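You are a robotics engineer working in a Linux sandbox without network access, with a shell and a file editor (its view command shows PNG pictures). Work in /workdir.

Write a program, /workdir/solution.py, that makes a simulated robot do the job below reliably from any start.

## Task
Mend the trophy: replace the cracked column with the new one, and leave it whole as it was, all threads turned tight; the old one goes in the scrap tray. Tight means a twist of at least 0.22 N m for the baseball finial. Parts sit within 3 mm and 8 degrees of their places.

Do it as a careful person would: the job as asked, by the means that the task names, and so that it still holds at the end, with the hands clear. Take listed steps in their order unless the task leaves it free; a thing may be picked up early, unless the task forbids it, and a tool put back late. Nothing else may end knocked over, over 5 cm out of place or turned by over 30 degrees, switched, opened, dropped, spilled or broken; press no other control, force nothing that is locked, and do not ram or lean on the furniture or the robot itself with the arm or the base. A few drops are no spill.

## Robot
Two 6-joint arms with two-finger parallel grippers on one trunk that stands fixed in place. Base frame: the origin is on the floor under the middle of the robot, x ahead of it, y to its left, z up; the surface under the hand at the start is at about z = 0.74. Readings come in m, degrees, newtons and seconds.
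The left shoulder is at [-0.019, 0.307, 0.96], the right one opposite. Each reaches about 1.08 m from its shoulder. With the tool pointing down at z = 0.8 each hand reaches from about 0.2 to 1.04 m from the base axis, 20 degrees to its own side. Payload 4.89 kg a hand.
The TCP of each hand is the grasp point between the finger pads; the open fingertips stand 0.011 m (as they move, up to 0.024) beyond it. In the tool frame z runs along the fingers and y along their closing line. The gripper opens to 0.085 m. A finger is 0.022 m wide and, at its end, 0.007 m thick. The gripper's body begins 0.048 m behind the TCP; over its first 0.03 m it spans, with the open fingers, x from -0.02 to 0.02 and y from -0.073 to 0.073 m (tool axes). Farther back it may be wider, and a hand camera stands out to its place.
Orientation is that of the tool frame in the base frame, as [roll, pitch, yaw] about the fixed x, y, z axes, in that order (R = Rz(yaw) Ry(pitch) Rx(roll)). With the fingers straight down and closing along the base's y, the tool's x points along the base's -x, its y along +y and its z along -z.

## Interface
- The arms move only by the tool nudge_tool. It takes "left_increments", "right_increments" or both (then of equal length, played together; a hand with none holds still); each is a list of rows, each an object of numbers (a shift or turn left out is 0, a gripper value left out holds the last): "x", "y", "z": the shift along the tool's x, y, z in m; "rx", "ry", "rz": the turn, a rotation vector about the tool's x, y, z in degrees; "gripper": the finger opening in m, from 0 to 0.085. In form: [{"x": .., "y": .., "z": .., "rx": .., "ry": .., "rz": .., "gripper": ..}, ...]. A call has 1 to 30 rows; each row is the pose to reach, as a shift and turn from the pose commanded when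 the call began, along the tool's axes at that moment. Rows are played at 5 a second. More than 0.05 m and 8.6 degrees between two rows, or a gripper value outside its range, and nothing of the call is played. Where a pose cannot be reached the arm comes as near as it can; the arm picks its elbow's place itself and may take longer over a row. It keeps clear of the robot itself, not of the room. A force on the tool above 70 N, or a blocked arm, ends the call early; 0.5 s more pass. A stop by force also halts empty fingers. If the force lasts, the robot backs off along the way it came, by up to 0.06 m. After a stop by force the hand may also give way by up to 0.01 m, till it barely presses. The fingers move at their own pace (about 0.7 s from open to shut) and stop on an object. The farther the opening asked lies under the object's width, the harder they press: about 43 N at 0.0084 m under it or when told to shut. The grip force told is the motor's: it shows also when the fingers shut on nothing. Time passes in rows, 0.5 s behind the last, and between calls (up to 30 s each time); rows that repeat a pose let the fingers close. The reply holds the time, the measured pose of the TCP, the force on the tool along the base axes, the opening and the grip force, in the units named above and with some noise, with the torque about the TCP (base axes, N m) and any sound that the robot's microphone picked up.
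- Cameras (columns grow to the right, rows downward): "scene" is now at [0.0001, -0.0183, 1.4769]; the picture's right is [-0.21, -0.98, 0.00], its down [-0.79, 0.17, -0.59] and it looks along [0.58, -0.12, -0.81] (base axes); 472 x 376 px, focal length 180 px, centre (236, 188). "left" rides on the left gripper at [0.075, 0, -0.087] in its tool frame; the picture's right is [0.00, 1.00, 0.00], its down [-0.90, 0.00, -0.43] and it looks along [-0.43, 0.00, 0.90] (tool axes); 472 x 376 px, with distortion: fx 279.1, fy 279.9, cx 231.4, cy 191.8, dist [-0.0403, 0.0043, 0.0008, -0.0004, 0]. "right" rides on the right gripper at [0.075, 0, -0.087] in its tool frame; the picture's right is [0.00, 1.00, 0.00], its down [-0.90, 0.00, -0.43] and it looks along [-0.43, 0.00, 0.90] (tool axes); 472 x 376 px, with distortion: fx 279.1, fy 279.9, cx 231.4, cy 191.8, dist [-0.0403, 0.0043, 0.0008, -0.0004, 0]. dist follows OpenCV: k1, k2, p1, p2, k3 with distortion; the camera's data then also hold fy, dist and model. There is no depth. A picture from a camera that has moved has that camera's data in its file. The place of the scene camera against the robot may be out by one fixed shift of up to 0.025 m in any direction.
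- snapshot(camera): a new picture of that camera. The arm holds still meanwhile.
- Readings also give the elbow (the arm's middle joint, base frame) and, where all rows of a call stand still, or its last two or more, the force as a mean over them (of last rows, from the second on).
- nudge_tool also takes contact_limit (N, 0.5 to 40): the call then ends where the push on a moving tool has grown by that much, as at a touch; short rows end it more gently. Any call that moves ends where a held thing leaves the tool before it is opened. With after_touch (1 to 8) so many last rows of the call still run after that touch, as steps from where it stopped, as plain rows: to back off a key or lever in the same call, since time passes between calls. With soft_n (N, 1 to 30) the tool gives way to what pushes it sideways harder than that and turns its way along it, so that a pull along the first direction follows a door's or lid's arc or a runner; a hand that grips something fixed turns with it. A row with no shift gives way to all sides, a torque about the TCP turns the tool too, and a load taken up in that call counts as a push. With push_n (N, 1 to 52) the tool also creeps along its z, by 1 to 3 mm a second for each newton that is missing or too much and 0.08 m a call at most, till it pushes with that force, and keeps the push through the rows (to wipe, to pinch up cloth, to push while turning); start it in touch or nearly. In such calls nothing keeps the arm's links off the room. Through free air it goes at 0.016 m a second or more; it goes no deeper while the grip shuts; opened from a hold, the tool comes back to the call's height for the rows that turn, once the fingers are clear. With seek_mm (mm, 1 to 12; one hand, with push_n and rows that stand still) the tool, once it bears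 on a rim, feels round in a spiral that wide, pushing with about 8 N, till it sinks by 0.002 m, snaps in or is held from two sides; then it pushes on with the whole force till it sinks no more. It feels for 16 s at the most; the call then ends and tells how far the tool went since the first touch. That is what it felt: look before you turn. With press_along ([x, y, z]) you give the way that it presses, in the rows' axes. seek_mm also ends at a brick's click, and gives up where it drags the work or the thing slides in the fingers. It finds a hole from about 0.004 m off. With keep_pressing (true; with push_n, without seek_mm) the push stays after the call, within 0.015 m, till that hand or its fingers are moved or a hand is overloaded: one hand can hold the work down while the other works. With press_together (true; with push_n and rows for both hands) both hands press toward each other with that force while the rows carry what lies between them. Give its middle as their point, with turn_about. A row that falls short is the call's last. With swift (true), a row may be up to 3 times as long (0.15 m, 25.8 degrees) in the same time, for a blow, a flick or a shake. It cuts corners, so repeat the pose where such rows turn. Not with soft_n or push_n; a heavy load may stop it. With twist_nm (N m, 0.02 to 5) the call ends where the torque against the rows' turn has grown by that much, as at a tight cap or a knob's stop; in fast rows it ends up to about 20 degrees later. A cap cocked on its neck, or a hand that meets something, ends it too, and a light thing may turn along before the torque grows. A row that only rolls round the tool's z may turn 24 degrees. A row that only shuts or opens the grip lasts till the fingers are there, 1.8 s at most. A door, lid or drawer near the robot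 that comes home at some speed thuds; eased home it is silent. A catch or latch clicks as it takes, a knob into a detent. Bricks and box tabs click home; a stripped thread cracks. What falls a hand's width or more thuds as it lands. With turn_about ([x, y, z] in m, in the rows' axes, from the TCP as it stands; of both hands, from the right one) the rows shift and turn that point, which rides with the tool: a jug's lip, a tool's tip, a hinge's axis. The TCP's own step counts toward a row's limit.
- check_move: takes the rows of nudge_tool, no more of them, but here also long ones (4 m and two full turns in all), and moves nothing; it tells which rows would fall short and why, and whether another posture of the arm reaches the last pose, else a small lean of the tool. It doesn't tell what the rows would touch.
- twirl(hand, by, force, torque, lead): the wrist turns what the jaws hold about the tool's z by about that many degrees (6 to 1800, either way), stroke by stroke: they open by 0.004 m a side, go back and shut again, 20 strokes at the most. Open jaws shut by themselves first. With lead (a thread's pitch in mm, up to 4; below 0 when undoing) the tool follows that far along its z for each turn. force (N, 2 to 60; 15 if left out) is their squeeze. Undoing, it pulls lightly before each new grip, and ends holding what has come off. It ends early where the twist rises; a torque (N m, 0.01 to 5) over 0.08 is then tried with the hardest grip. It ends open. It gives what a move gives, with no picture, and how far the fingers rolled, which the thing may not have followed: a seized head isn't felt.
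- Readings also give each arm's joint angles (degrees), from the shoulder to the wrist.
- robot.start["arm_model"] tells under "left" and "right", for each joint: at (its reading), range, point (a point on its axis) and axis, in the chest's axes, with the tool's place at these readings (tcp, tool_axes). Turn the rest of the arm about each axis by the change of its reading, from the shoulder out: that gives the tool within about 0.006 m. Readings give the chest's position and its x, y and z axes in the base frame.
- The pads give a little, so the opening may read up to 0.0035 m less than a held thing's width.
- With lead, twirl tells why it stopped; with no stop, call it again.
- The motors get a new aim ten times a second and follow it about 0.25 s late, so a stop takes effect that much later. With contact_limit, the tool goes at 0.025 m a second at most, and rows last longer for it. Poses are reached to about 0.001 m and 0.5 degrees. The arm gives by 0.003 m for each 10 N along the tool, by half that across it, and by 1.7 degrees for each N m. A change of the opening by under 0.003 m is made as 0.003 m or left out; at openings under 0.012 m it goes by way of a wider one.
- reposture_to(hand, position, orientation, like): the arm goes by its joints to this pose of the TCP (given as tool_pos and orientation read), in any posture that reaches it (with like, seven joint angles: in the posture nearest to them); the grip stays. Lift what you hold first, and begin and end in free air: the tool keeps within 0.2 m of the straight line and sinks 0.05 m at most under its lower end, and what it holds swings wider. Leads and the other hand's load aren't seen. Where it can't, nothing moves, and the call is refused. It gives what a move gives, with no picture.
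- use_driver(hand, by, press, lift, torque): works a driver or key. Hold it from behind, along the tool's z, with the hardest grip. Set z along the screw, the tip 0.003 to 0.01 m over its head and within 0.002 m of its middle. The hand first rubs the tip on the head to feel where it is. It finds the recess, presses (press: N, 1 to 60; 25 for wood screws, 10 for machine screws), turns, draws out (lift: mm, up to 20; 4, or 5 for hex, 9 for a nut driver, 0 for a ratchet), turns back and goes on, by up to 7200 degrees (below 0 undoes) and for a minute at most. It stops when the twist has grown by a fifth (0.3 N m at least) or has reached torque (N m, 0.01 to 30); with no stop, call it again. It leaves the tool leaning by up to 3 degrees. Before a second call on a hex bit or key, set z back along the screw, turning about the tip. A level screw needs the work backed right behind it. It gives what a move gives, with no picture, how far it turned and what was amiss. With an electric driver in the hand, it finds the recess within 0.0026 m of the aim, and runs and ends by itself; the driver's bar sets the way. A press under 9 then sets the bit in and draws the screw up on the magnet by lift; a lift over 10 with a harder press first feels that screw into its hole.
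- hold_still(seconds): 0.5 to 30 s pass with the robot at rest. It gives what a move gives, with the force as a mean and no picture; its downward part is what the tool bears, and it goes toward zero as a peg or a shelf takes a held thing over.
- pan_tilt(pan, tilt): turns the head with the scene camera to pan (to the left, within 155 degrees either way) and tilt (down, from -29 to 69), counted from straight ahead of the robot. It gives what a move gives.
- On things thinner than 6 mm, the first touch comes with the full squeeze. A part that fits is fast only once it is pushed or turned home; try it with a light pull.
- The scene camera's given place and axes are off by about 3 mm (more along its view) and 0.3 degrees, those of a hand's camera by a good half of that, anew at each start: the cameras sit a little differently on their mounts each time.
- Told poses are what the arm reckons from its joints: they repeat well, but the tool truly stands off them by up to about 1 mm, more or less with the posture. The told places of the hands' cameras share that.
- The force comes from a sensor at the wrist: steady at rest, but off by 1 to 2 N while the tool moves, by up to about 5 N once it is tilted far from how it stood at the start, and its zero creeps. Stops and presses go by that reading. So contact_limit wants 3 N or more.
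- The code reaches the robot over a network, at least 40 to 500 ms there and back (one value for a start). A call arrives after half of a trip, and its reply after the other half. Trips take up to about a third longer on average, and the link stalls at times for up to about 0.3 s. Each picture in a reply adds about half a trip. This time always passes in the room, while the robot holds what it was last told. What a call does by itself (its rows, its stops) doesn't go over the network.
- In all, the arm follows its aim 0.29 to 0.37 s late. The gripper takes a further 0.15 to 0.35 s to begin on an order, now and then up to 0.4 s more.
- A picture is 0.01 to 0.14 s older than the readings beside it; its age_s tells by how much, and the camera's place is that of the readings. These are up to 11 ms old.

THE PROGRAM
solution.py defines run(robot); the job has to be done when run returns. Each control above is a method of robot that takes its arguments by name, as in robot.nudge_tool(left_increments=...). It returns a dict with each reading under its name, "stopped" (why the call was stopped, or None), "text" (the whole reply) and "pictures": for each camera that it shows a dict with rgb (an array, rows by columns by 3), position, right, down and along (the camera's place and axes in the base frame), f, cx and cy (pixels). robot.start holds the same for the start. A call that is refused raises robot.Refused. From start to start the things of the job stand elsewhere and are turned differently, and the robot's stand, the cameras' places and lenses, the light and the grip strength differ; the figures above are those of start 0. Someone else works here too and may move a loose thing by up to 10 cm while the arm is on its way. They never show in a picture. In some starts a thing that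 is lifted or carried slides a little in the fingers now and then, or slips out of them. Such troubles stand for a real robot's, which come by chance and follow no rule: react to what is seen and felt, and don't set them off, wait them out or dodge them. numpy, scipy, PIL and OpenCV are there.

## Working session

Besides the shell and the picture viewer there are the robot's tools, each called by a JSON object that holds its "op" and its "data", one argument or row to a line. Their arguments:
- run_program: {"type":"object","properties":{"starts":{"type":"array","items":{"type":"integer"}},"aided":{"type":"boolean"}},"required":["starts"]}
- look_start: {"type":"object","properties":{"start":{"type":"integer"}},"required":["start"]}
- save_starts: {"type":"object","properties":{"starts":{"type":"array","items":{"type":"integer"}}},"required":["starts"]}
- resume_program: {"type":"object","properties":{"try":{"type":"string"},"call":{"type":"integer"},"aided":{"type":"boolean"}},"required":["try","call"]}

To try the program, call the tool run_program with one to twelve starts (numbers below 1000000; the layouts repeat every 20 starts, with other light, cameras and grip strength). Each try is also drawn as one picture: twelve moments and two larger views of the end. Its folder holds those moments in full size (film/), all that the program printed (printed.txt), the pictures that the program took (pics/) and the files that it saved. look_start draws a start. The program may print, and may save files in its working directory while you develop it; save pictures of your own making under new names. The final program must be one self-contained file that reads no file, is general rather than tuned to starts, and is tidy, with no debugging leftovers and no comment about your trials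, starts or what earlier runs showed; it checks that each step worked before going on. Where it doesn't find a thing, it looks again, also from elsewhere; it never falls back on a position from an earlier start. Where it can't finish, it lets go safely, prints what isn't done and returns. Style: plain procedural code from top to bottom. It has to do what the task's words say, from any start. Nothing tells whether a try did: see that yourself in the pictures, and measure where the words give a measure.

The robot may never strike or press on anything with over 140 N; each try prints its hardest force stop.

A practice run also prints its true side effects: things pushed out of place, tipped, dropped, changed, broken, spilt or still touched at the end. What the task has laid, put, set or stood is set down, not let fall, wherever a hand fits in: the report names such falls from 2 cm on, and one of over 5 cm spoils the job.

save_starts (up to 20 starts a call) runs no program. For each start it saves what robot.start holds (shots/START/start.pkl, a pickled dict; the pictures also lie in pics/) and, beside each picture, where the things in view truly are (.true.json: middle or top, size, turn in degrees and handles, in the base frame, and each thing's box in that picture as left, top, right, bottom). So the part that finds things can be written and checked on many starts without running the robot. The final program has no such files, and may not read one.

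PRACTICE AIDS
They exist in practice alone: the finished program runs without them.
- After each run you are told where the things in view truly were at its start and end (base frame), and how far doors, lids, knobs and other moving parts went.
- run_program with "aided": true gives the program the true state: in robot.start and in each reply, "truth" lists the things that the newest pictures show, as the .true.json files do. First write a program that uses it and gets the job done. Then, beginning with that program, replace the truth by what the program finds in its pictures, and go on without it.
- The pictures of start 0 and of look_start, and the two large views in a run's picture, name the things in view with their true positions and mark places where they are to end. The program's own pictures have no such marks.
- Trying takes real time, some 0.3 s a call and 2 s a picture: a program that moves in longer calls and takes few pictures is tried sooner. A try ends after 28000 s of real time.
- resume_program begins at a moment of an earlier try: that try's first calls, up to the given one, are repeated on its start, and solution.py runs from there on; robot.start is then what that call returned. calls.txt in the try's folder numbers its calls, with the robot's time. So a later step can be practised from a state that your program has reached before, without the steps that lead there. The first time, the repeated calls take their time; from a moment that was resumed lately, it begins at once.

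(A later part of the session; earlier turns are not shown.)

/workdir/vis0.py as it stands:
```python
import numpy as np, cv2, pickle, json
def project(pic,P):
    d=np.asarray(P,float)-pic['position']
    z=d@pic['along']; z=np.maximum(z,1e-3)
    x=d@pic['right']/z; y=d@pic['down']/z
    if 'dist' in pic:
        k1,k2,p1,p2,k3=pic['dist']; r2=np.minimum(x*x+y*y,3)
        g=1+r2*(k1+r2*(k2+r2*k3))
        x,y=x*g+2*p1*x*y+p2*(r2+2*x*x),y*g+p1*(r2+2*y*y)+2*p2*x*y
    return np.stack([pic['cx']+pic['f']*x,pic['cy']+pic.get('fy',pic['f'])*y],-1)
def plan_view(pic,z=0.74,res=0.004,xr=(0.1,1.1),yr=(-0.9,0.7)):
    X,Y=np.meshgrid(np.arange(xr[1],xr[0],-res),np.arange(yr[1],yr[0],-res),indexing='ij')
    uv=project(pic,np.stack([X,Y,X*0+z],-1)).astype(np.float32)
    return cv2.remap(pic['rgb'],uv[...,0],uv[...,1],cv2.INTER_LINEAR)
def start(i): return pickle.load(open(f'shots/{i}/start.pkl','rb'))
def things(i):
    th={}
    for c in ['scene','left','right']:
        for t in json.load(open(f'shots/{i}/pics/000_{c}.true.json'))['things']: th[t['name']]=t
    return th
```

```bash
cd /workdir; cat src/40_see.py src/45_fit.py src/50_find.py
```

```text
# ---------------------------------------------------------------- pictures

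def project(view, points):
    """Pixels at which points of the base frame show."""
    local = (points - view.position) @ view.axes
    xy = local[..., :2] / np.maximum(local[..., 2:], 1e-3)
    x, y = xy[..., 0], xy[..., 1]
    k1, k2, p1, p2, k3 = view.dist
    r2 = np.minimum(x * x + y * y, 3.0)
    gain = 1 + r2 * (k1 + r2 * (k2 + r2 * k3))
    bent = [x * gain + 2 * p1 * x * y + p2 * (r2 + 2 * x * x), y * gain + p1 * (r2 + 2 * y * y) + 2 * p2 * x * y]
    return np.stack(bent, -1) * view.focal + view.centre


def sample(image, pixels):
    shape = pixels.shape[:-1]
    count = int(np.prod(shape))
    at = np.zeros((-(-count // 512) * 512, 2), np.float32)
    at[:count] = np.clip(pixels.reshape(-1, 2), -9, 9999)
    values = cv2.remap(image, at.reshape(-1, 512, 2), None, cv2.INTER_LINEAR)
    return values.reshape((-1,) + image.shape[2:])[:count].reshape(shape + image.shape[2:])


def ramp(values, low, high):
    return np.clip((values - low) / (high - low), 0, 1).astype(np.float32)


def table_grid(step):
    """Points on the table's top; before its place is known, on the part that is always ahead of the robot."""
    low, high = ((0.3, -0.65), (0.8, 0.4)) if S.table is None else (S.table - TOP / 2, S.table + TOP / 2)
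    x, y = np.meshgrid(np.arange(low[0], high[0], step), np.arange(low[1], high[1], step), indexing="ij")
    return np.stack([x, y, np.full_like(x, TABLE)], -1)


def remount(view, change):
    view.position = view.position + view.axes @ change[:3]
    view.axes = view.axes @ Rotation.from_rotvec(change[3:]).as_matrix()


def camera_of(picture):
    axes = np.array([picture["right"], picture["down"], picture["along"]], float).T
    return np.array(picture["position"], float), Rotation.from_matrix(axes).as_matrix()


def make_view(reply, camera):
    """A picture with its camera, and with maps of the colours as judged against the table's colour."""
    picture = reply["pictures"][camera]
    position, axes = camera_of(picture)
    view = SimpleNamespace(
        position=position, axes=axes, focal=np.array([picture["f"], picture.get("fy", picture["f"])]),
        centre=np.array([picture["cx"], picture["cy"]]), dist=np.array(picture.get("dist", np.zeros(5)), float),
        size=np.array(picture["rgb"].shape[1::-1]), tool=None)
    if camera == "right":
        view.tool, view.opening = (np.array(reply["right_tool_pos"]), axes @ S.camera[1].T), reply["right_gripper_width"]
        view.position = view.tool[0] + view.tool[1] @ S.camera[0]
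        remount(view, S.mounting)
    blurred = cv2.GaussianBlur(picture["rgb"].astype(np.float32), (0, 0), 0.8)
    r, g, b = np.moveaxis(blurred, -1, 0)
    view.smooth = np.dstack([blurred.mean(-1), 0.8 * (r - b), r - g])
    r, g, b = np.moveaxis(np.log(blurred + 8), -1, 0)
    tones = np.dstack([r - b, r - g, (r + g + b) / 3])
    if camera not in S.table_tone:
        top = table_grid(0.015)
        top = top if S.table is None else top[(distance(top, ["table"]) > 0.08) & (inland(top) > 0.06)]
        seen = sample(tones, project(view, top)).reshape(-1, 3)
        seen = seen[seen[:, 2] > 0] if seen.any() else tones.reshape(-1, 3)
        S.table_tone[camera] = np.median(seen[seen[:, 2] > np.percentile(seen[:, 2], 80) - 0.5], axis=0)
    warm, rosy, light = np.moveaxis(tones - S.table_tone[camera], -1, 0)
    red = ramp(rosy - 0.5 * warm, 0.15, 0.35) * ramp(warm, 0.1, 0.3)
    gold = ramp(warm, 0.2, 0.5) * (1 - red)
    view.maps = {
        "red": red,
        "gold": gold,
        "blue": ramp(-warm, 0.35, 0.7),
        "dark": ramp(-light - 0.8 * warm - 0.3 * rosy, 0.45, 0.75) * (1 - gold),
        "white": ramp(-warm, 0.03, 0.15) * ramp(warm, -0.55, -0.35) * ramp(light, -0.8, -0.5),
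        "table": ramp(-np.abs(warm), -0.16, -0.10) * ramp(-np.abs(rosy), -0.10, -0.06) * ramp(light, -0.7, -0.5)}
    return view


def look(camera="right"):
    reply = S.robot.snapshot(camera=camera)
    LOG_LOOK(camera, reply)
    return make_view({**S.reply, **reply}, camera)


def match(view, template, xs, ys, yaws):
    """The place (x, y, yaw) where a template of coloured points fits best, and how well."""
    x, y = np.meshgrid(xs, ys, indexing="ij")
    origins = np.stack([x, y, np.full_like(x, TABLE)], -1).reshape(-1, 1, 3)
    best = None, -np.inf
    for yaw in yaws:
        score = sum(weight * sample(view.maps[colour], project(view, origins + points @ turned(yaw).T)).mean(-1)
                    for colour, weight, points in template)
        if score.max() > best[1]:
            best = np.append(origins[score.argmax(), 0, :2], yaw), score.max()
    return best


def match_near(view, template, place, radius, turn):
    steps = np.linspace(-1, 1, 9)
    return match(view, template, place[0] + radius * steps, place[1] + radius * steps,
                 place[2] + turn * steps if turn else place[2:])


def find_leaflet(view):
    def rim(margin):
        low = [(u, margin) for u in np.linspace(-0.19, 0.19, 11)]
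        sides = [(s * (LEAFLET[0] / 2 - margin), v) for s in (-1, 1) for v in np.linspace(0.02, 0.12, 4)]
        u, v = np.array(low + sides).T
        return np.stack([u, -LEAFLET[1] / 2 + 0.59 * v, 0.81 * v], -1)
    def template(margin):
        return [("white", 1, rim(margin)), ("table", 0.5, rim(-margin)), ("white", -0.5, rim(-margin))]
    place, _ = match(view, template(0.025), np.arange(0.45, 1.05, 0.02), np.arange(-0.7, 0.5, 0.025),
                     np.arange(-135, -44, 9))
    place, _ = match_near(view, template(0.012), place, 0.03, 9)
    place, score = match_near(view, template(0.006), place, 0.012, 4)
    return place if score > 0.6 else None


def find_tray(view):
    def template(margin):
        inner, outer = [rectangle(*(TRAY[:2] + 2 * m), 0.02) for m in (-margin, margin)]
        return [("red", 1, inner), ("red", -1, outer)]
    grid = table_grid(0.02)
    redness = cv2.blur(sample(view.maps["red"], project(view, grid + 0.02 * UP)), (6, 6))
    x, y, _ = grid.reshape(-1, 3)[redness.argmax()]
    results = []
    for yaw in (0.0, 45.0, 90.0, 135.0):
        place = x, y, yaw
        for margin, radius, turn in ((0.02, 0.04, 20), (0.01, 0.016, 12), (0.006, 0.006, 6)):
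            place, score = match_near(view, template(margin), place, radius, turn)
        results.append((score, place))
    score, place = max(results, key=lambda result: result[0])
    return place if score > 0.5 else None


def find_trophy(view):
    upper = np.vstack([circle(0.012, h, 4) for h in (0.18, 0.195, 0.215, 0.238)])
    slab = np.vstack([circle(0.035, BASE[2], 6), circle(0.045, BASE[2], 6)])
    template = [("gold", 1, upper), ("white", 0.7, slab), ("dark", 0.3, circle(0.01, 0.07, 4)),
                ("gold", -0.5, circle(0.06, 0.235, 8))]
    place, _ = match(view, template, np.arange(0.25, 0.9, 0.012), np.arange(-0.7, 0.5, 0.012), [0.0])
    def outline(margin):
        inner, outer = [rectangle(*(BASE[:2] + 2 * m), 0.025, 7) for m in (-margin, margin)]
        return template + [("white", 1.5, inner), ("white", -1.5, outer)]
    place, _ = match_near(view, outline(0.012), place, 0.016, 80)
    place, _ = match_near(view, outline(0.008), place, 0.008, 16)
    return place if match_near(view, template, place, 0.0, 0)[1] > 0.9 else None


def find_table(view):
    """The place of the table's top, by its near and left edges."""
    def template(margin):
        near = np.array([(-TOP[0] / 2, y, 0) for y in np.linspace(-0.3, 0.6, 24)])
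        left = np.array([(x, TOP[1] / 2, 0) for x in np.linspace(-0.32, -0.02, 12)])
        return [("table", side, edge + side * margin * flat(inward))
                for edge, inward in ((near, 0), (left, -90)) for side in (1, -1)]
    place, _ = match(view, template(0.02), np.arange(0.45, 0.8, 0.015), np.arange(-0.45, 0.2, 0.015), [0.0])
    place, score = match_near(view, template(0.008), place, 0.02, 0)
    return place if score > 0.8 else None


# ---------------------------------------------------------------- fitting the parts' shapes to pictures

def lathe_lines(shape, eye):
    """Points on the outline and creases of a round solid seen from a point of its own frame:
    places, tangents, outward directions and whether they are on the outline."""
    far = np.hypot(eye[0], eye[1])
    r, z, nr1, nz1, nr2, nz2, drawn, angle = shape.rings
    toward = far * np.cos(np.radians(angle - bearing(eye))) - r
    faces1, faces2 = nr1 * toward + nz1 * (eye[2] - z) > 0, nr2 * toward + nz2 * (eye[2] - z) > 0
    keep = (faces1 != faces2) | (faces1 & (drawn > 0))
    out = flat(angle)
    rings = [r[:, None] * out + z[:, None] * UP, flat(angle + 90),
             (nr1 + nr2)[:, None] * out + (nz1 + nz2)[:, None] * UP, (faces1 != faces2) & (r > 0.007)]
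    r, z, nr, nz, side = shape.walls
    cosine = (r - nz * (eye[2] - z) / nr) / max(far, 1e-6)
    out = flat(bearing(eye) + side * np.degrees(np.arccos(np.clip(cosine, -1, 1))))
    walls = [r[:, None] * out + z[:, None] * UP, nr[:, None] * UP - nz[:, None] * out,
             nr[:, None] * out + nz[:, None] * UP, r > 0]
    return [np.concatenate([a[keep], b[np.abs(cosine) < 1]]) for a, b in zip(rings, walls)]


def base_lines(eye):
    """The same for the marble base: the edges of its top."""
    points = rectangle(*BASE, 22)
    out = np.repeat([[0, -1, 0], [0, 1, 0], [-1, 0, 0], [1, 0, 0]], 22, axis=0).astype(float)
    return points, np.cross(UP, out), out + UP, ((eye - points) * out).sum(1) < 0


def covered(points, eye, bodies):
    """Which points lie behind one of the bodies."""
    ray = unit(eye - points)
    hidden = np.zeros(len(points), bool)
    for thing in bodies:
        shape = thing.shape
        heights, radius = ([0, BASE[2]], 0.08) if shape is None else (shape.heights, shape.width / 2)
        size = np.hypot(radius, np.ptp(heights) / 2)
        start, way = (points - thing.foot) @ thing.axes, ray @ thing.axes
        centre = np.mean(heights) * UP - start
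        nearest = (centre * way).sum(1)
        near = (centre ** 2).sum(1) - nearest ** 2 < size ** 2
        along = nearest[near, None] + np.linspace(-size, size, 36)
        x, y, z = np.moveaxis(start[near, None] + along[..., None] * way[near, None], -1, 0)
        if shape is None:
            depth = np.minimum(BASE[0] / 2 - np.abs(x), BASE[1] / 2 - np.abs(y))
        else:
            depth = np.interp(z, heights, shape.radii) - np.hypot(x, y)
        hidden[near] |= ((depth > 0.0005) & (z > heights[0]) & (z < heights[-1]) & (along > 0.001)).any(1)
    return hidden


def shown(view, points, bodies):
    """Which points are in the picture and hidden neither by bodies nor by the fingers."""
    seen = (np.abs(project(view, points) / view.size - 0.5) < 0.49).all(-1)
    seen &= (points - view.position) @ view.axes[:, 2] > 0.03
    if view.tool is not None:
        eye, local = [(p - view.tool[0]) @ view.tool[1] for p in (view.position, points)]
        tip = finger_reach(view.opening)
        for x in (0.011, 0.0, -0.011):
            share = (x - eye[0]) / np.minimum(local[:, 0] - eye[0], -1e-6)
            cross = eye + share[:, None] * (local - eye)
            inward = np.abs(cross[:, 1]) - view.opening / 2
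            seen &= ~((share < 1) & (cross[:, 2] < tip + 0.001) & (inward > 0.0005)
                      & (inward < 0.009 + 0.6 * (tip - cross[:, 2])))
    seen[seen] = ~covered(points[seen], view.position, bodies)
    return seen


def lines(view, bodies, others):
    """The bodies' lines that a picture should show: places, one pixel's step across them,
    and for each point of an outline the body's number (else -1)."""
    found = []
    for number, thing in enumerate(bodies):
        eye = (view.position - thing.foot) @ thing.axes
        points, tangents, outward, outline = base_lines(eye) if thing.shape is None else lathe_lines(thing.shape, eye)
        across = unit(np.cross(tangents, points - eye))
        across *= np.sign((across * outward).sum(1, keepdims=True) + 1e-12)
        found.append(np.column_stack([thing.foot + points @ thing.axes.T, across @ thing.axes.T,
                                      np.where(outline, number, -1)]))
    found = np.vstack(found)
    found = found[shown(view, found[:, :3], [*bodies, *others])]
    scale = (found[:, :3] - view.position) @ view.axes[:, 2] / view.focal[0]
    return found[:, :3], found[:, 3:6] * scale[:, None], found[:, 6].astype(int)


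def edges(view, points, across, reach):
    """For each point: how far (px) across its line the strongest edge lies, and its strength (0 to 1)."""
    steps = np.arange(-reach - 0.75, reach + 0.76, 0.25)
    colours = sample(view.smooth, project(view, points[:, None] + steps[:, None] * across[:, None]))
    slope = np.linalg.norm(colours[:, 4:] - colours[:, :-4], axis=-1)
    peaks = np.where((slope[:, 1:-1] >= slope[:, 2:]) & (slope[:, 1:-1] > slope[:, :-2]), slope[:, 1:-1], 0)
    steps = steps[3:-3]
    best = (peaks * (1 - 0.6 * (steps / reach) ** 2)).argmax(1)
    rows = np.arange(len(points))
    before, peak, after = slope[rows, best], peaks[rows, best], slope[rows, best + 2]
    fine = np.clip(0.125 * (after - before) / np.maximum(2 * peak - before - after, 1e-6), -0.15, 0.15)
    return steps[best] + fine, ramp(peak / (colours[rows, best + 3, 0] + 30), 0.012, 0.05)


def move_bodies(bodies, shift, turn=(0, 0, 0), pivot=0.0):
    matrix = Rotation.from_rotvec(turn).as_matrix()
    return [body(thing.name, pivot + matrix @ (thing.foot - pivot) + shift, matrix @ thing.axes) for thing in bodies]


def agreement(view, bodies, others, shifts=np.zeros((1, 3)), blur=0.0):
    """For each shift of the bodies: the contrast across their lines, how much of their own colour
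    lies just inside their outline, and how much just outside (each 0 to 1)."""
    points, across, owner = lines(view, bodies, others)
    pick = slice(None, None, len(points) // 200 + 1)
    points, across, owner = points[pick], across[pick], owner[pick]
    colours = np.array([thing.shape.colour if thing.shape else "white" for thing in bodies] + [None])[owner]
    if len(points) < 40 or not colours.any():
        return np.zeros((3, len(shifts)))
    across = across * max(2.0, blur / np.linalg.norm(across, axis=1).mean())
    inner, outer = [project(view, shifts[:, None] + points + side * across) for side in (-1, 1)]
    first, second = sample(view.smooth, inner), sample(view.smooth, outer)
    contrast = ramp(np.linalg.norm(first - second, axis=-1) / (first[..., 0] + 30), 0.02, 0.2)
    within, beyond = [np.hstack([sample(view.maps[c], side[:, colours == c]) for c in set(colours) - {None}])
                      for side in (inner, outer)]
    return np.array([contrast.mean(1), within.mean(1), beyond.mean(1)])


def slide(views, bodies, others, radius, plane=np.eye(3)[:2]):
    """The bodies, shifted within a plane to where they agree best with the pictures, and how well."""
    count = 2 * int(min(radius / 0.0015, 10)) + 1
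    shifts = np.array(list(product(np.linspace(-radius, radius, count), repeat=2))) @ plane
    scores = np.mean([[1, 1, -1] @ agreement(view, bodies, others, shifts, 1.3 * radius / count) for view in views], 0)
    best = (scores - 0.05 * (shifts ** 2).sum(1) / radius ** 2).argmax()
    return move_bodies(bodies, shifts[best]), scores[best]


def fit(views, bodies, others, play, axes=np.eye(3), camera_play=np.zeros(6)):
    """Moves bodies as one until their lines lie on the edges in the pictures. play tells how freely they may
    shift along and turn about the axes. With camera_play the hand camera's mounting is corrected too.
    Gives the bodies and the share of their lines that was found."""
    stiffness = (np.r_[play, camera_play] + 1e-7) ** -2
    pivot = np.mean([thing.foot if thing.shape is None else middle(thing) for thing in bodies], axis=0)
    total, share = np.zeros(12), 0.0
    for reach in (12, 10, 8, 6, 5) * bool(np.any(camera_play)) + (4, 3, 2.5, 2, 1.5, 1.5):
        normal, pull, hits = np.diag(stiffness), -total * stiffness, []
        for view in views:
            points, across, _ = lines(view, bodies, others)
            if len(points) < 40:
                continue
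            miss, strength = edges(view, points, across, reach)
            rate = across / (across ** 2).sum(1, keepdims=True)
            jacobian = np.column_stack([rate @ axes, np.cross(points - pivot, rate) @ axes, -rate @ view.axes,
                                        -np.cross(points - view.position, rate) @ view.axes])
            weight = strength * np.maximum(1 - (miss / (reach + 0.2)) ** 2, 0) ** 2
            normal += jacobian.T @ (jacobian * weight[:, None])
            pull += jacobian.T @ (miss * weight)
            hits.append(strength * (np.abs(miss) < 1.0))
        if not hits:
            return bodies, 0.0
        step = np.linalg.solve(normal, pull)
        total, share = total + step, np.concatenate(hits).mean()
        bodies, pivot = move_bodies(bodies, axes @ step[:3], axes @ step[3:6], pivot), pivot + axes @ step[:3]
        if np.any(camera_play):
            S.mounting = S.mounting + step[6:]
            for view in views:
                remount(view, step[6:])
    return bodies, share


def best_fit(views, bodies, others, play, axes, *rounds):
    """Like fit, but begun from many places: each round lists (shift, turn) from the best fit so far."""
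    best = bodies, 0.0
    for jumps in rounds:
        starts = [move_bodies(best[0], shift, turn, middle(best[0][-1])) for shift, turn in jumps]
        best = max([best] + [fit(views, start, others, play, axes) for start in starts], key=lambda result: result[1])
    return best


# ---------------------------------------------------------------- telling where the parts are

def in_hand(position, axes):
    """The held part in the base frame, with the tool at a pose."""
    return body(S.held.name, position + axes @ S.held.foot, axes @ S.held.axes)


def note_grip(thing, position, axes):
    """Notes how a part lies in the hand."""
    S.held = body(thing.name, axes.T @ (thing.foot - position), axes.T @ thing.axes)
    if thing.shape.two_faced and S.held.axes[2, 2] > 0:
        S.held = flipped(S.held)


def flipped(thing):
    return body(thing.name, thing.foot + thing.shape.height * thing.axes[:, 2], thing.axes * [-1, 1, -1])


def others_than(view, bodies):
    """The known things that may hide some bodies in a picture."""
    known = trophy_bodies() + list(S.loose.values()) + ([in_hand(*view.tool)] if S.held else [])
    return [thing for thing in known if thing.name not in [own.name for own in bodies]]


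def likeness(views, bodies, others):
    return np.mean([[1, 1, -1] @ agreement(view, bodies, others)[:, 0] for view in views])


def note_trophy(bodies):
    yaw = S.trophy[2] + wrap(bearing(bodies[0].axes[:, 0]) - S.trophy[2], 180)
    S.trophy = np.array([*bodies[0].foot[:2], yaw])


def turn_base(views, turns):
    """Corrects the trophy's yaw by one of some turns, if the pictures show its base."""
    others = others_than(views[0], trophy_bodies()[:1])
    scores = [likeness(views, [body("base", seat("rod"), turned(S.trophy[2] + turn))], others) for turn in turns]
    if max(scores) > 0.9:
        S.trophy[2] += turns[np.argmax(scores)]


def see_trophy(view):
    """Whether the trophy shows near its known place, which is then corrected."""
    turn_base([view], np.arange(-30, 31, 2.0))
    bodies = trophy_bodies()
    others = others_than(view, bodies)
    bodies, share = fit([view], slide([view], bodies, others, 0.009)[0], others, [0.002, 0.002, 0, 0, 0, 0.01])
    LOG("see_trophy", (bodies[0].foot[:2] - S.trophy[:2]) * 1000, bearing(bodies[0].axes[:, 0]), share, likeness([view], bodies, others))
    if share < 0.52 or likeness([view], bodies, others) < 0.7:
        return False
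    note_trophy(bodies)
    return True


def with_handles(views, thing, others):
    """The urn, turned about its axis to where its handles show; any other part as it is."""
    if thing.name != URN:
        return thing
    yaws = np.arange(-90.0, 90.0)
    axes = thing.axes @ np.array([turned(yaw) for yaw in yaws])
    along = np.vstack([np.gradient(half, axis=0) for half in np.split(HANDLES, 2)])
    points, along = [np.einsum("yij,kj->yki", axes, v).reshape(-1, 3) for v in (HANDLES, along)]
    points += thing.foot
    scores = -0.002 * np.abs(yaws)
    for view in views:
        across = 0.0045 * unit(np.cross(along, points - view.position))
        on, left, right = [sample(view.maps["gold"], project(view, points + side * across)) for side in (0, 1, -1)]
        score = (on - (left + right) / 2) * shown(view, points, [thing, *others])
        scores += np.convolve(score.reshape(len(yaws), -1).sum(1), np.ones(3) / 3, "same")
    LOG("handles", yaws[scores.argmax()], scores.max())
    return body(URN, thing.foot, axes[scores.argmax()]) if scores.max() > 0.8 else thing


def see_part(view, thing):
    """The part as it shows near where it is thought to lie, or None."""
    others = others_than(view, [thing])
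    play = [0.003, 0.003, 0, 0, 0, 0] if tilt(thing) < 1 else [0.003, 0.003, 0.0002, 0.002, 0.002, 0.05]
    bodies, share = max((fit([view], start, others, play) for start in ([thing], slide([view], [thing], others, 0.015)[0])),
                        key=lambda result: result[1])
    LOG("see_part", thing.name, (bodies[0].foot - thing.foot) * 1000, share, likeness([view], bodies, others))
    if share < 0.45 or likeness([view], bodies, others) < 0.55:
        return None
    return with_handles([view], bodies[0], others)


def alike(first, second, shift, angle):
    """Whether two sightings of a part differ by less than a shift and a tilt."""
    return (np.linalg.norm(middle(first) - middle(second)) < shift
            and first.axes[:, 2] @ second.axes[:, 2] > np.cos(np.radians(angle)))


def see_held(view):
    """Whether the held part shows in the fingers. Notes how it lies there, for it may have slid."""
    thing, axes = in_hand(*view.tool), view.tool[1]
    ray, hinge = unit(middle(thing) - view.position), axes[:, 1]
    down = np.cross(ray, hinge)
    near = [(a * ray + b * down, turn * hinge)
            for a, b, turn in product((-0.004, 0, 0.004), (-0.001, 0.001), (-0.05, 0, 0.05))]
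    for shifts, turns in ((np.linspace(-0.008, 0.008, 9), (-0.12, 0, 0.12)),
                          (np.linspace(-0.02, 0.02, 15), np.linspace(-1.8, 1.8, 21))):
        wide = [(shift * down, turn * hinge) for shift in shifts for turn in turns]
        (seen,), share = best_fit([view], [thing], [], [0.003, 0.0003, 0.003, 0.01, 0.03, 0], axes, wide, near, near)
        LOG("see_held", thing.name, (middle(seen) - middle(thing)) @ axes * 1000, np.degrees(np.cross(thing.axes[:, 2], seen.axes[:, 2]) @ axes), share)
        if share > (0.5 if thing.name == DISC else 0.62):
            if thing.name == FINIAL and alike(seen, thing, 0.003, 4.5):  # a ball shows little of its depth and tilt
                (seen,), _ = fit([view], [thing], [], [0.003, 0.003, 0, 0, 0, 0])
            note_grip(with_handles([view], seen, []), *view.tool)
            return True
    return False


def on_rod(view, name):
    """Whether a part shows on the rod, on top of the others. Notes the finial's height."""
    below = [thing for thing in trophy_bodies() if thing.name != name]
    if abs(max(thing.foot[2] + thing.shape.height for thing in below[1:] if thing.name != "rod")
           - TABLE - SHAPES[name].seat) > 0.001:
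        return False
    start, loose = np.array([*S.trophy[:2], TABLE + SHAPES[name].seat]), name == FINIAL
    jumps = [(np.array([x, y, z]), (0, 0, 0)) for x, y in product((-0.002, 0, 0.002), repeat=2)
             for z in np.linspace(0, THREAD, 4 if loose else 1)]
    bodies, share = best_fit([view], [body(name, start)], below, [0.0003, 0.0003, 0.003 * loose, 0, 0, 0], np.eye(3), jumps)
    LOG("on_rod", name, (bodies[0].foot - start) * 1000, share, likeness([view], bodies, below))
    if share < 0.48 or likeness([view], bodies, below) < 0.45:
        return False
    if loose:
        S.unscrewed = np.clip(bodies[0].foot[2] - start[2], 0, THREAD)
    return True


def along_sight(view, points, height):
    """Where the lines of sight through some points have a given height."""
    rays = points - view.position
    return view.position + rays * (height - view.position[2]) / rays[..., 2:]


def patches(view, name, spot):
    """Places where a picture shows a part's colour that no known thing accounts for; first those that are
    of the right size and near a spot."""
    shape, step, found = SHAPES[name], 0.004, []
    grid = table_grid(step)
    pixels = project(view, grid)
    colour = sample(view.maps[shape.colour], pixels) * (inland(grid) > 0.015)
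    colour *= ((grid - view.position) @ view.axes[:, 2] > 0.05) & (pixels[..., 1] < 0.58 * view.size[1])  # no fingers
    for height in np.arange(TABLE, min(TABLE + 0.28, view.position[2]), 0.012):
        left = colour > 0.4
        colour[left] *= distance(along_sight(view, grid[left], height), ("table", name)) > 0.006
    angles = step ** 2 * (view.position[2] - TABLE) / np.linalg.norm(grid - view.position, axis=-1) ** 3
    for level in (0.4, 0.9):
        mask = cv2.morphologyEx((colour > level).astype(np.uint8), cv2.MORPH_CLOSE, np.ones((3, 3), np.uint8))
        count, labels = cv2.connectedComponents(cv2.morphologyEx(mask, cv2.MORPH_OPEN, np.ones((3, 3), np.uint8)))
        for patch in (labels == label for label in range(1, count)):
            place = np.average(grid[patch], 0, angles[patch])
            place = along_sight(view, place, TABLE + min(shape.height, shape.width) / 2)
            size = angles[patch].sum() * ((place - view.position) ** 2).sum() / shape.width / max(shape.width, shape.height)
            if 0.1 < size < 3 and all(np.linalg.norm(place - other) > 0.02 for _, other in found):
                found.append((abs(np.log(size / 0.8)) + 4 * np.linalg.norm((place - spot)[:2]), place))
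    return [place for _, place in sorted(found, key=lambda item: item[0])]


def blueness(views, thing):
    """The share of a part's surface that is deep blue, as the new column is and the faded one is not."""
    points = [circle(radius, height, 24) for radius, height in zip(thing.shape.radii[::9], thing.shape.heights[::9])]
    points = thing.foot + np.vstack(points) @ thing.axes.T
    blue = [sample(view.maps["blue"], project(view, points))[shown(view, points, [thing])] for view in views]
    return (np.concatenate([*blue, [0]]) > 0.99).mean()


def identify(views, name, spots):
    """The part as it lies, any way up, if the pictures show it near their spots; else None."""
    shape, guesses = SHAPES[name], []
    others = others_than(views[0], [body(name, spots[0])])
    near_base = max(box_gaps(spots[0], S.trophy, BASE)[:2]) < 0.015
    for floor, tip in product((0, BASE[2])[:1 + near_base], range(0, 91 if shape.two_faced else 181, 15)):
        for yaw in np.linspace(0, 360, int(20 * np.sin(np.radians(tip))) + 1, endpoint=False):
            thing = body(name, np.zeros(3), turned(yaw) @ Rotation.from_euler("y", tip, degrees=True).as_matrix())
            height = TABLE + floor + middle(thing)[2] - underside(thing)
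            thing.foot += np.mean([along_sight(*pair, height) for pair in zip(views, spots)], axis=0) - middle(thing)
            guesses.append(slide(views, [thing], others, 0.02))
    guesses.sort(key=lambda guess: -guess[1])
    play = [0.003, 0.003, 0.003, 0.1, 0.1, 0.1]
    fits = [fit(views, fit(views, bodies, others, play)[0], others, play) for bodies, _ in guesses[:16]]
    bodies, share = max(fits, key=lambda result: result[1] + 0.3 * likeness(views, result[0], others))
    jumps = [(sign * 0.002 * axis, (0, 0, 0)) for sign in (-1, 1) for axis in np.eye(3)]
    jumps += [(np.zeros(3), 0.1 * flat(yaw)) for yaw in range(0, 360, 45)]
    (thing,), share = best_fit(views, bodies, others, play, np.eye(3), [(0, (0, 0, 0))] + jumps, jumps)
    LOG("identify", name, middle(thing), tilt(thing), underside(thing), share, likeness(views, [thing], others), blueness(views, thing))
    pale = name == DISC
    if share < 0.57 or likeness(views, [thing], others) < 0.95 - 0.3 * pale or underside(thing) < TABLE - 0.006:
        return None
    if name == OLD and blueness(views, thing) > 0.2 or name == NEW and blueness(views, thing) < 0.03:
        return None
    if shape.two_faced and tilt(thing) > 90:
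        thing = flipped(thing)
    if tilt(thing) < 6 and abs(thing.foot[2] - TABLE) < 0.003:
        thing = body(name, [*middle(thing)[:2], TABLE])
    return with_handles(views, thing, others)
```

```bash
cd /workdir; cat mk.sh; cat mock.py; grep -v "^  play\|^route\|^LOOK\|^      |" /tmp/mock/0/log.txt | tail -60 | cut -c1-260
```

```text
#!/bin/bash
# mk.sh slip move starts...
export OMP_NUM_THREADS=1 OPENBLAS_NUM_THREADS=1; a=$1; b=$2; shift; shift
printf "%s\n" "$@" | xargs -P2 -n1 python3 /workdir/mock.py $a $b 2>&1
"""kinematic mock with a painter renderer and chance troubles"""
import sys,os,copy,numpy as np,pickle,importlib.util,time,cv2,traceback,io,contextlib
from types import SimpleNamespace as NS
from scipy.spatial.transform import Rotation as Rot
import vis0
def load():
    spec=importlib.util.spec_from_file_location('sol','/workdir/solution.py'); M=importlib.util.module_from_spec(spec); spec.loader.exec_module(M); return M
COL={'gold':(205,160,60),'dark':(62,72,92),'blue':(35,55,130),'white':(215,218,228),None:(120,120,125)}
def lathe_quads(shape,n=28):
    o=shape.outline; a=np.arange(n+1)*2*np.pi/n; Q=[];dark=[]
    for k,((r0,z0),(r1,z1)) in enumerate(zip(o,o[1:])):
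        m=max(1,int(abs(z1-z0)/0.008))
        for j in range(m):
            ra,rb=r0+(r1-r0)*j/m,r0+(r1-r0)*(j+1)/m; za,zb=z0+(z1-z0)*j/m,z0+(z1-z0)*(j+1)/m
            P=lambda r,z,a:np.stack([r*np.cos(a),r*np.sin(a),z+0*a],-1)
            Q.append(np.stack([P(ra,za,a[:-1]),P(ra,za,a[1:]),P(rb,zb,a[1:]),P(rb,zb,a[:-1])],1))
            dark+=[0.55 if min(r0,r1)==0 else (0.6 if shape.colour in('dark','blue') and 0.004<abs(z1-z0)<0.005 else 1)]*n
    return np.vstack(Q),np.array(dark)
def box_quads(lo,hi,cell=0.012):
    Q=[]
    for ax in range(3):
        u,v=(ax+1)%3,(ax+2)%3
        us,vs=[np.linspace(lo[k],hi[k],int((hi[k]-lo[k])/cell)+2) for k in (u,v)]
        for side,w in ((-1,lo[ax]),(1,hi[ax])):
            for u0,u1 in zip(us,us[1:]):
                for v0,v1 in zip(vs,vs[1:]):
                    q=np.zeros((4,3)); q[:,ax]=w; q[:,u]=[u0,u1,u1,u0]; q[:,v]=[v0,v0,v1,v1]; Q.append(q[::side])
    return np.array(Q)
class Mock:
    class Refused(Exception): pass
    def __init__(s,i,seed,slip,move):
        s.M=M=load(); s.rng=np.random.default_rng(seed); s.slip,s.move=slip,move
        s.start=dict(vis0.start(i)); th=vis0.things(i)
        s.r={k:v for k,v in s.start.items() if k not in('pictures',)}
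        s.p=np.array(s.r['right_tool_pos']); s.R=Rot.from_euler('xyz',s.r['right_orientation'],degrees=True).as_matrix()
        s.w=0.085; s.held=None; s.t=0; s.out=0.0; s.ev=[]; s.pics=0; s.calls=0; s.tight=True; s.mingap=1; s.minroom=1
        W=M.S; W.arm=M.measure_arm(s.start); W.unscrewed=0; W.held=None
        b=th['trophy base']; W.trophy=np.array([*b['centre'][:2],b['yaw']]); W.stack=[M.OLD,M.RING,M.DISC,M.RISER,M.URN,M.FINIAL]; s.urnyaw=b['yaw']
        W.table=W.leaflet=W.tray=None; W.loose={}; W.table_tone={}; W.mounting=np.zeros(6)
        v=M.make_view(s.start,'scene'); W.table=M.find_table(v); W.leaflet=M.find_leaflet(v); W.tray=M.find_tray(v)
        c=th['new column']['centre'] if 'new column' in th else NEWAT[i]
        W.loose={M.NEW:M.body(M.NEW,[c[0],c[1],0.74])}
        pos,ax=M.camera_of(s.start['pictures']['right']); s.cam=s.R.T@(pos-s.p),s.R.T@ax
        s.mount=np.r_[s.rng.normal(0,0.001,3),s.rng.normal(0,0.002,3)]; s.sceneoff=s.rng.normal(0,0.006,3)
        s.mesh={n:lathe_quads(sh) for n,sh in M.SHAPES.items()}
        H=[]
        for half in np.split(M.HANDLES,2):
            for a,b2 in zip(half,half[1:]):
                for t in (0,.33,.67): q=a+t*(b2-a); H.append(box_quads(q-0.002,q+0.002))
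        H=np.vstack(H); s.mesh[M.URN]=(np.vstack([s.mesh[M.URN][0],H]),np.r_[s.mesh[M.URN][1],np.ones(len(H))])
        s.base=box_quads([-.065,-.045,0],[.065,.045,.032],0.006)
        s.tray=np.vstack([box_quads([-.07,-.085,0],[.07,.085,.004],0.008)]+[box_quads([x-.002,-.085,0],[x+.002,.085,.03]) for x in(-.068,.068)]+[box_quads([-.07,y-.002,0],[.07,y+.002,.03]) for y in(-.083,.083)])
        s.pic0=s.start['pictures']; s.start['pictures']={c:s.render(c) for c in('scene','right')}
    def note(s,*a): s.ev.append('%d:'%s.t+' '.join(map(str,a))); s.log('MOCK',*a)
    def log(s,*a):
        with open('log.txt','a') as f: print(*a,file=f)
    def bodies(s):
        M=s.M; B=M.trophy_bodies()+list(M.S.loose.values())
        for b in B:
            if b.name==M.URN and M.URN in M.S.stack: b.axes=M.turned(s.urnyaw)
        return B+([s.inhand()] if s.held else [])
    def inhand(s): return s.M.body(s.held.name,s.p+s.R@s.held.foot,s.R@s.held.axes)
    def render(s,cam):
        M=s.M; W=M.S; pic=dict(s.pic0[cam])
        if cam=='right':
            ax=s.R@s.cam[1]; pic.update(position=s.p+s.R@s.cam[0],right=ax[:,0],down=ax[:,1],along=ax[:,2])
        pos,ax=M.camera_of(pic)
        v=NS(position=pos,axes=ax,focal=np.array([pic['f'],pic.get('fy',pic['f'])]),centre=np.array([pic['cx'],pic['cy']]),dist=np.array(pic.get('dist',np.zeros(5))))
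        if cam=='right': M.remount(v,s.mount)
        else: v.position=v.position+s.sceneoff
        K=3; im=np.zeros((376*K,472*K,3),np.uint8); im[:]=(150,105,50)
        def paint(Q,C,sort=True,shade=True):
            n=M.unit(np.cross(Q[:,2]-Q[:,0],Q[:,3]-Q[:,1])); c=Q.mean(1); d=v.position-c; z=(Q-v.position)@v.axes[:,2]
            px=M.project(v,Q); keep=((n*d).sum(1)>0)&(z.min(1)>0.015)&(np.abs(px-[236,188]).max(-1).min(1)<330)&(np.abs(px).max((1,2))<900)
            if shade: C=C*(0.55+0.35*np.maximum(n@M.unit(np.array([-.3,.2,.9])),0)+0.15*np.maximum((n*M.unit(d)).sum(1),0))[:,None]
            idx=np.flatnonzero(keep); idx=idx[np.argsort(-np.linalg.norm(d[idx],axis=1))]
            P=np.round(((px+0.5)*K-0.5)*16).astype(np.int32); C=np.clip(C,0,255).astype(int).tolist()
            for k in idx: cv2.fillConvexPoly(im,P[k],C[k],cv2.LINE_8,4)
        if not hasattr(s,'tab'):
            g=M.table_grid(0.02).reshape(-1,3)+[0.01,0.01,0]
            s.tab=g[:,None]+0.0101*np.array([[-1,-1,0],[1,-1,0],[1,1,0],[-1,1,0]])
        paint(s.tab,np.tile((150.,145,135),(len(s.tab),1)),shade=False)
        Q=[];C=[]
        def add(q,foot,axes,col,dark=None): Q.append(foot+q@axes.T); C.append(np.outer(np.ones(len(q)) if dark is None else dark,col))
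        for b in s.bodies():
            if b.shape is None: add(s.base,b.foot,b.axes,COL['white'])
            else: add(s.mesh[b.name][0],b.foot,b.axes,(62,72,92) if b.name==M.OLD else COL[b.shape.colour],s.mesh[b.name][1])
        add(s.tray,np.r_[W.tray[:2],.74],M.turned(W.tray[2]),(170,38,38))
        if W.leaflet is not None:
            A=M.turned(W.leaflet[2]); add(box_quads([-.21,0,-.002],[.21,.327,0],0.02),np.r_[W.leaflet[:2],.74]-A[:,1]*M.LEAFLET[1]/2,A@Rot.from_euler('x',54,degrees=True).as_matrix(),(235,238,250))
        tip=M.finger_reach(s.w)
        for y0,y1 in((s.w/2,s.w/2+.007),(-s.w/2-.007,-s.w/2)): add(box_quads([-.011,y0,tip-.05],[.011,y1,tip],0.006),s.p,s.R,(40,40,42))
        paint(np.vstack(Q),np.vstack(C))
        im=cv2.GaussianBlur(cv2.resize(im,(472,376),interpolation=cv2.INTER_AREA).astype(np.float32),(0,0),0.6)
        pic['rgb']=np.clip(im+s.rng.normal(0,1.5,im.shape),0,255).astype(np.uint8); return pic
    def snapshot(s,camera):
        s.pics+=1; s.t+=0.4; return dict(s.r,pictures={camera:s.render(camera)})
    def pan_tilt(s,**k): return dict(s.r)
    def stacktop(s):
        M=s.M; return 0.74+0.037+sum(M.SHAPES[n].height for n in M.S.stack)
    def onrod(s,b): return np.linalg.norm(b.foot[:2]-s.M.S.trophy[:2])<0.004 and b.foot[2]<0.959 and s.M.tilt(b)<20
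    def floor(s,b):
        M=s.M
        if s.onrod(b): return 0.955 if b.name==M.FINIAL else s.stacktop()
        if np.linalg.norm(b.foot[:2]-M.S.trophy[:2])<b.shape.width/2 and b.foot[2]>0.95: return 0.959
        return 0.744 if max(M.box_gaps(M.middle(b),M.S.tray,M.TRAY)[:2])<0 else 0.74
    def standing(s,b): return s.M.flipped(b) if b.shape.two_faced and b.axes[2,2]<0 else b
    def lay(s,name,xy,tip,yaw):
        M=s.M; b=M.body(name,np.zeros(3),M.turned(yaw)@Rot.from_euler('y',tip,degrees=True).as_matrix())
        b.foot+=[*(xy-M.middle(b)[:2]),0]; b.foot[2]+=(0.744 if max(M.box_gaps(M.middle(b),M.S.tray,M.TRAY)[:2])<0 else 0.74)-M.underside(b); M.S.loose[name]=b
    def spot(s,name,near,r):
        M=s.M
        for k in range(500):
            xy=near[:2]+s.rng.uniform(-1,1,2)*r*(1+k/100)/1.42
            if M.distance(np.r_[xy,0.75],['table',name])>0.032 and M.inland(np.r_[xy,0.75])>0.04: return xy
    LIE={'new column':[0,90,90],'cracked column':[0,90,90],'column ring':[0],'marble disc':[0],'cup riser':[0,105,180],'urn':[0,65,120],'finial':[0,82,82]}
    def release(s,fall=False):
        M=s.M; W=M.S; b=s.standing(s.inhand()); s.held=None; n=b.name
        if s.onrod(b):
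            W.stack.append(n); gap=b.foot[2]-s.stacktop()+b.shape.height
            if n==M.URN: s.urnyaw=M.bearing(b.axes[:,0])
            if n==M.FINIAL: W.unscrewed=0.008; s.tight=False
            elif gap>0.003: s.note('let fall on rod',n,round(gap,4))
        elif fall: s.lay(n,s.spot(n,b.foot,0.06),s.rng.choice(s.LIE[n]),s.rng.uniform(0,360)); s.note('landed',n,M.middle(W.loose[n]).round(3),round(M.tilt(W.loose[n])))
        else:
            gap=M.underside(b)-s.floor(b)
            if gap>0.003: s.note('let fall',n,round(gap,4))
            t=M.tilt(b); up=t<25
            if not up: s.note('set down tilted',n,round(t))
            s.lay(n,M.middle(b)[:2],0 if up else min([x for x in s.LIE[n] if x] or [0],key=lambda x:abs(x-t)),M.bearing(b.axes[:,0 if up else 2]))
    def grip(s,w):
        M=s.M; W=M.S
        if s.held and w>s.w+0.003: s.release()
        s.fin=False
        if s.held: return
        if w<s.w:
            for b in s.bodies():
                if b.name not in s.LIE: continue
                pts=np.vstack([M.circle(r,h,48) for r,h in zip(b.shape.radii[::3],b.shape.heights[::3])]); L=(b.foot+pts@b.axes.T-s.p)@s.R
                L=L[(np.abs(L[:,0])<0.011)&(L[:,2]<M.finger_reach(w+0.01))&(L[:,2]>-0.03)]
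                if len(L) and np.abs(L[:,1]).max()<s.w/2+0.002 and np.ptp(L[:,1])>w and (b.name in W.loose or b.name==W.stack[-1]):
                    s.w=np.ptp(L[:,1])-0.002; off=(L[:,1].max()+L[:,1].min())/2
                    if abs(off)>0.003: s.note('off-centre grip',b.name,round(off,4))
                    if b.name==M.FINIAL and b.name in W.stack and W.unscrewed<0.0079: s.fin=True; return
                    s.held=M.body(b.name,s.R.T@(b.foot-s.p)-[0,off,0],s.R.T@b.axes)
                    W.loose.pop(b.name) if b.name in W.loose else W.stack.pop(); return
        s.w=w
    fin=False
    def nudge_tool(s,right_increments=None,left_increments=None,**kw):
        M=s.M; W=M.S; stop=None; rows=right_increments or []; assert len(rows)<=30; s.calls+=1
        p0,R0=s.p,s.R; F=[0,0,0]; T=[0,0,0]
        if s.fin and not hasattr(s,'z0'): s.z0=0
        for r in rows:
            p=p0+R0@[r['x'],r['y'],r['z']]; R=R0@Rot.from_rotvec([r['rx'],r['ry'],r['rz']],degrees=True).as_matrix()
            rv=Rot.from_matrix(s.R.T@R).as_rotvec(degrees=True); d=np.linalg.norm(p-s.p)
            if d>0.05 or not(np.linalg.norm(rv)<=8.6 or (abs(rv[2])<=24 and np.hypot(*rv[:2])<0.1 and d<0.001)): s.note('REFUSED',d,rv); raise s.Refused('row')
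            s.t+=max(0.2,d/0.025 if 'contact_limit' in kw else 0)
            a=s.p; s.R=R; n=int(d/0.0005)+1 if 'contact_limit' in kw else 1
            for k in range(1,n+1):
                q=s.p; s.p=a+(p-a)*k/n; down=s.p[2]<q[2]-1e-6
                if s.held and down:
                    b=s.standing(s.inhand())
                    if M.underside(b)<s.floor(b)-0.0015:
                        stop='force'; 
                        if 'contact_limit' not in kw: s.note('RAM with',b.name)
                if down and not s.fin and M.FINIAL in W.stack and np.linalg.norm(s.p[:2]-W.trophy[:2])<0.005 and s.p[2]-M.finger_reach(s.w)<0.942: stop='force'
                if stop: break
            if s.held and s.held.name==M.FINIAL and s.onrod(s.inhand()) and rv[2]>1 and s.inhand().foot[2]<0.9555:
                s.release(); s.fin=True; W.unscrewed=0.00789
            if s.fin:
                W.unscrewed=W.unscrewed-rv[2]/360*0.00125
                if rv[2]<0 and W.unscrewed<0.0001: T=[0,0,0.4]
                if W.unscrewed<=0: W.unscrewed=0; T=[0,0,0.45]; s.tight=True; stop='twist' if 'twist_nm' in kw else None
                elif W.unscrewed>=0.008:
                    W.unscrewed=0.008; s.w+=0.01; s.grip(s.w-0.02)
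                elif r['z']<-0.001 and not rv[2]: F=[0,0,-4]
            pose=M.pose_of(s.p,s.R); room,roll,_=M.arm_at(pose); s.minroom=min(s.minroom,room)
            if not(abs(roll)<175 and abs(roll-s.r['right_joint angles'][6])<60): s.note('ROLL',round(float(roll)),round(s.r['right_joint angles'][6]))
            s.r['right_joint angles']=[0]*6+[float(roll)]
            if 'gripper' in r: s.grip(r['gripper'])
            near=[b.name for b in W.loose.values() if np.linalg.norm(M.middle(b)-s.p)<0.045]+['trophy']*bool(np.linalg.norm(s.p[:2]-W.trophy[:2])<0.035)
            W.held=s.held; g=M.clearance(pose,s.w,near+['table']*bool(s.held),loaded=bool(s.held)); W.held=None
            if g<s.mingap: s.mingap=g; s.where=round(s.t)
            if s.held and d>0.002 and not stop:
                if s.rng.random()<s.slip: s.note('SLIP',s.held.name); s.release(True); s.w=max(s.w-0.01,0)
                elif s.rng.random()<s.slip*3 and not s.onrod(s.inhand()):
                    b=M.move_bodies([s.held],s.rng.normal(0,0.0015,3)*[1,0,1],[0,s.rng.normal(0,0.04),0],M.middle(s.held))[0]; s.held=b; s.log('MOCK slide')
            if d>0.01 and W.loose and s.rng.random()<s.move:
                n=s.rng.choice(list(W.loose)); b=W.loose[n]
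                if np.linalg.norm(M.middle(b)-s.p)>0.1 and n!=M.OLD: s.lay(n,s.spot(n,b.foot,0.1),M.tilt(b),M.bearing(b.axes[:,0])+s.rng.normal(0,15)); s.note('MOVED',n,(M.middle(W.loose[n])-M.middle(b)).round(3))
            if stop: break
        s.t+=0.8
        s.r.update({'right_tool_pos':s.p.tolist(),'right_orientation':Rot.from_matrix(s.R).as_euler('xyz',degrees=True).tolist(),'right_gripper_width':float(s.w),'stopped':stop,'clock':round(s.t,1),'right_mean force':F,'right_force':F,'right_wrist_torque':T,'text':''})
        return dict(s.r)
NEWAT={}
if __name__=='__main__':
    slip,move=float(sys.argv[1]),float(sys.argv[2])
    for i in map(int,sys.argv[3:]):
        os.chdir('/workdir'); m=Mock(i%20,i,slip,move); P=load(); M=m.M
        os.system(f'rm -rf /tmp/mock/{i}'); os.makedirs(f'/tmp/mock/{i}'); os.chdir(f'/tmp/mock/{i}'); t=time.process_time(); out=io.StringIO()
        try:
            with contextlib.redirect_stdout(out): P.run(m)
        except Exception: print(i,traceback.format_exc()[-900:])
        W=M.S; ok=W.stack==[M.NEW,M.RING,M.DISC,M.RISER,M.URN,M.FINIAL] and W.unscrewed==0 and m.tight and abs(M.wrap(m.urnyaw-W.trophy[2],180))<6 and abs(M.underside(W.loose[M.OLD])-0.744)<1e-3
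        print(i,'OK' if ok else 'FAIL','sim',round(m.t),'calls',m.calls,'pics',m.pics,'cpu',round(time.process_time()-t),'room',round(m.minroom,3),'gap',round(m.mingap,3),m.where,'|','; '.join(m.ev)[:600],'|',out.getvalue().replace('\n',' ').replace('The trophy is mended, and the cracked column is in the scrap tray.','done').replace('Mishap: the ','')[:600],flush=True)
STEP search column ring
identify column ring [0.5047, -0.1792, 0.7675] 19.5 0.7545 0.7174000144004822 0.942 0.0
identify column ring [0.5055, -0.1806, 0.7656] 25.0 0.7509 0.7092999815940857 0.9746 0.0
STEP scrap cracked column
tray [0.5, 0.2, 89.0]
see_trophy [0.4724, -0.0058] -67.0 0.8977000117301941 1.9189
see_trophy [-0.2059, -0.0077] -66.9 0.8917999863624573 1.9128
see_trophy [0.144, -0.0032] -67.0 0.9174000024795532 1.9045
see_held cracked column [-0.0901, -0.0324, 0.4494] [-0.0203, 0.0233, 0.0142] 0.8812999725341797
see_held cracked column [0.001, 0.0198, -0.0024] [0.0308, -0.0108, -0.0216] 0.8873000144958496
see_part cracked column [-0.2129, -0.3939, -0.0] 0.8445000052452087 1.964
STEP mount new column
plan_grip new column 11.9 [0.5, -0.4, 0.8, 300.0, 35.0, 0.0] 0.0418 0.0678 True
see_part new column [-0.0092, -0.0776, -0.0] 0.8463000059127808 1.9597
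see_part new column [-0.0413, 0.075, -0.0] 0.916700005531311 1.9277
see_held new column [-0.2931, -0.0115, 0.6056] [-0.013, -0.0011, 0.0091] 0.9218999743461609
see_trophy [0.0905, -0.0981] -67.0 0.9103000164031982 1.9539
see_held new column [0.0035, -0.0017, -0.0035] [-0.015, -0.0031, 0.0105] 0.9168000221252441
see_held new column [0.0118, 0.0046, -0.0199] [0.0247, 0.0095, -0.0173] 0.902899980545044
probe [0.0, 0.0, 0.0] [-0.0, -0.0, -13.0]
see_trophy [0.0241, -0.0226] -67.0 0.9279000163078308 1.9345
on_rod new column [0.6732, -0.0174, -0.0] 0.8855000138282776 1.9317
STEP mount column ring
plan_grip column ring 101209.7 [0.5, -0.2, 0.8, -69.7, 35.0, 0.9] 0.0493 0.0753 False
TROUBLE the fingers cannot get at the column ring
STEP regroup column ring
see_trophy [-0.5349, 0.1301] -67.0 0.8360999822616577 1.9526
STEP mount column ring
plan_grip column ring 101211.3 [0.5, -0.2, 0.8, -58.8, 34.7, -4.2] 0.0493 0.0753 False
TROUBLE the fingers cannot get at the column ring
STEP regroup column ring
see_trophy [0.0062, -0.0831] -66.9 0.84170001745224 1.9227
STEP mount column ring
plan_grip column ring 101199.7 [0.5, -0.2, 0.8, -58.8, 34.7, -4.2] 0.0493 0.0753 False
TROUBLE the fingers cannot get at the column ring
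STEP regroup column ring
see_trophy [-0.0463, -0.1422] -66.9 0.8331999778747559 1.9198
STEP mount column ring
plan_grip column ring 101198.6 [0.5, -0.2, 0.8, -58.8, 34.7, -4.2] 0.0493 0.0753 False
TROUBLE the fingers cannot get at the column ring
STEP regroup column ring
see_trophy [-0.0946, 0.2812] -67.0 0.832099974155426 1.9351
STEP mount column ring
plan_grip column ring 101215.2 [0.5, -0.2, 0.8, -58.8, 34.7, -4.2] 0.0493 0.0753 False
TROUBLE the fingers cannot get at the column ring
STEP regroup column ring
see_trophy [-0.0348, -0.1277] -67.0 0.833299994468689 1.9079
STEP mount column ring
plan_grip column ring 101217.3 [0.5, -0.2, 0.8, -58.8, 34.7, -4.2] 0.0493 0.0753 False
TROUBLE the fingers cannot get at the column ring
STEP regroup column ring
see_trophy [0.2084, 0.0508] -67.0 0.8514999747276306 1.9249
STEP mount column ring
plan_grip column ring 101207.1 [0.5, -0.2, 0.8, -58.8, 34.7, -4.2] 0.0493 0.0753 False
TROUBLE the fingers cannot get at the column ring
STEP regroup column ring
see_trophy [-0.1098, -0.1774] -66.9 0.848800003528595 1.9278
STEP mount column ring
plan_grip column ring 101201.1 [0.5, -0.2, 0.8, -58.8, 34.7, -4.2] 0.0493 0.0753 False
TROUBLE the fingers cannot get at the column ring
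```

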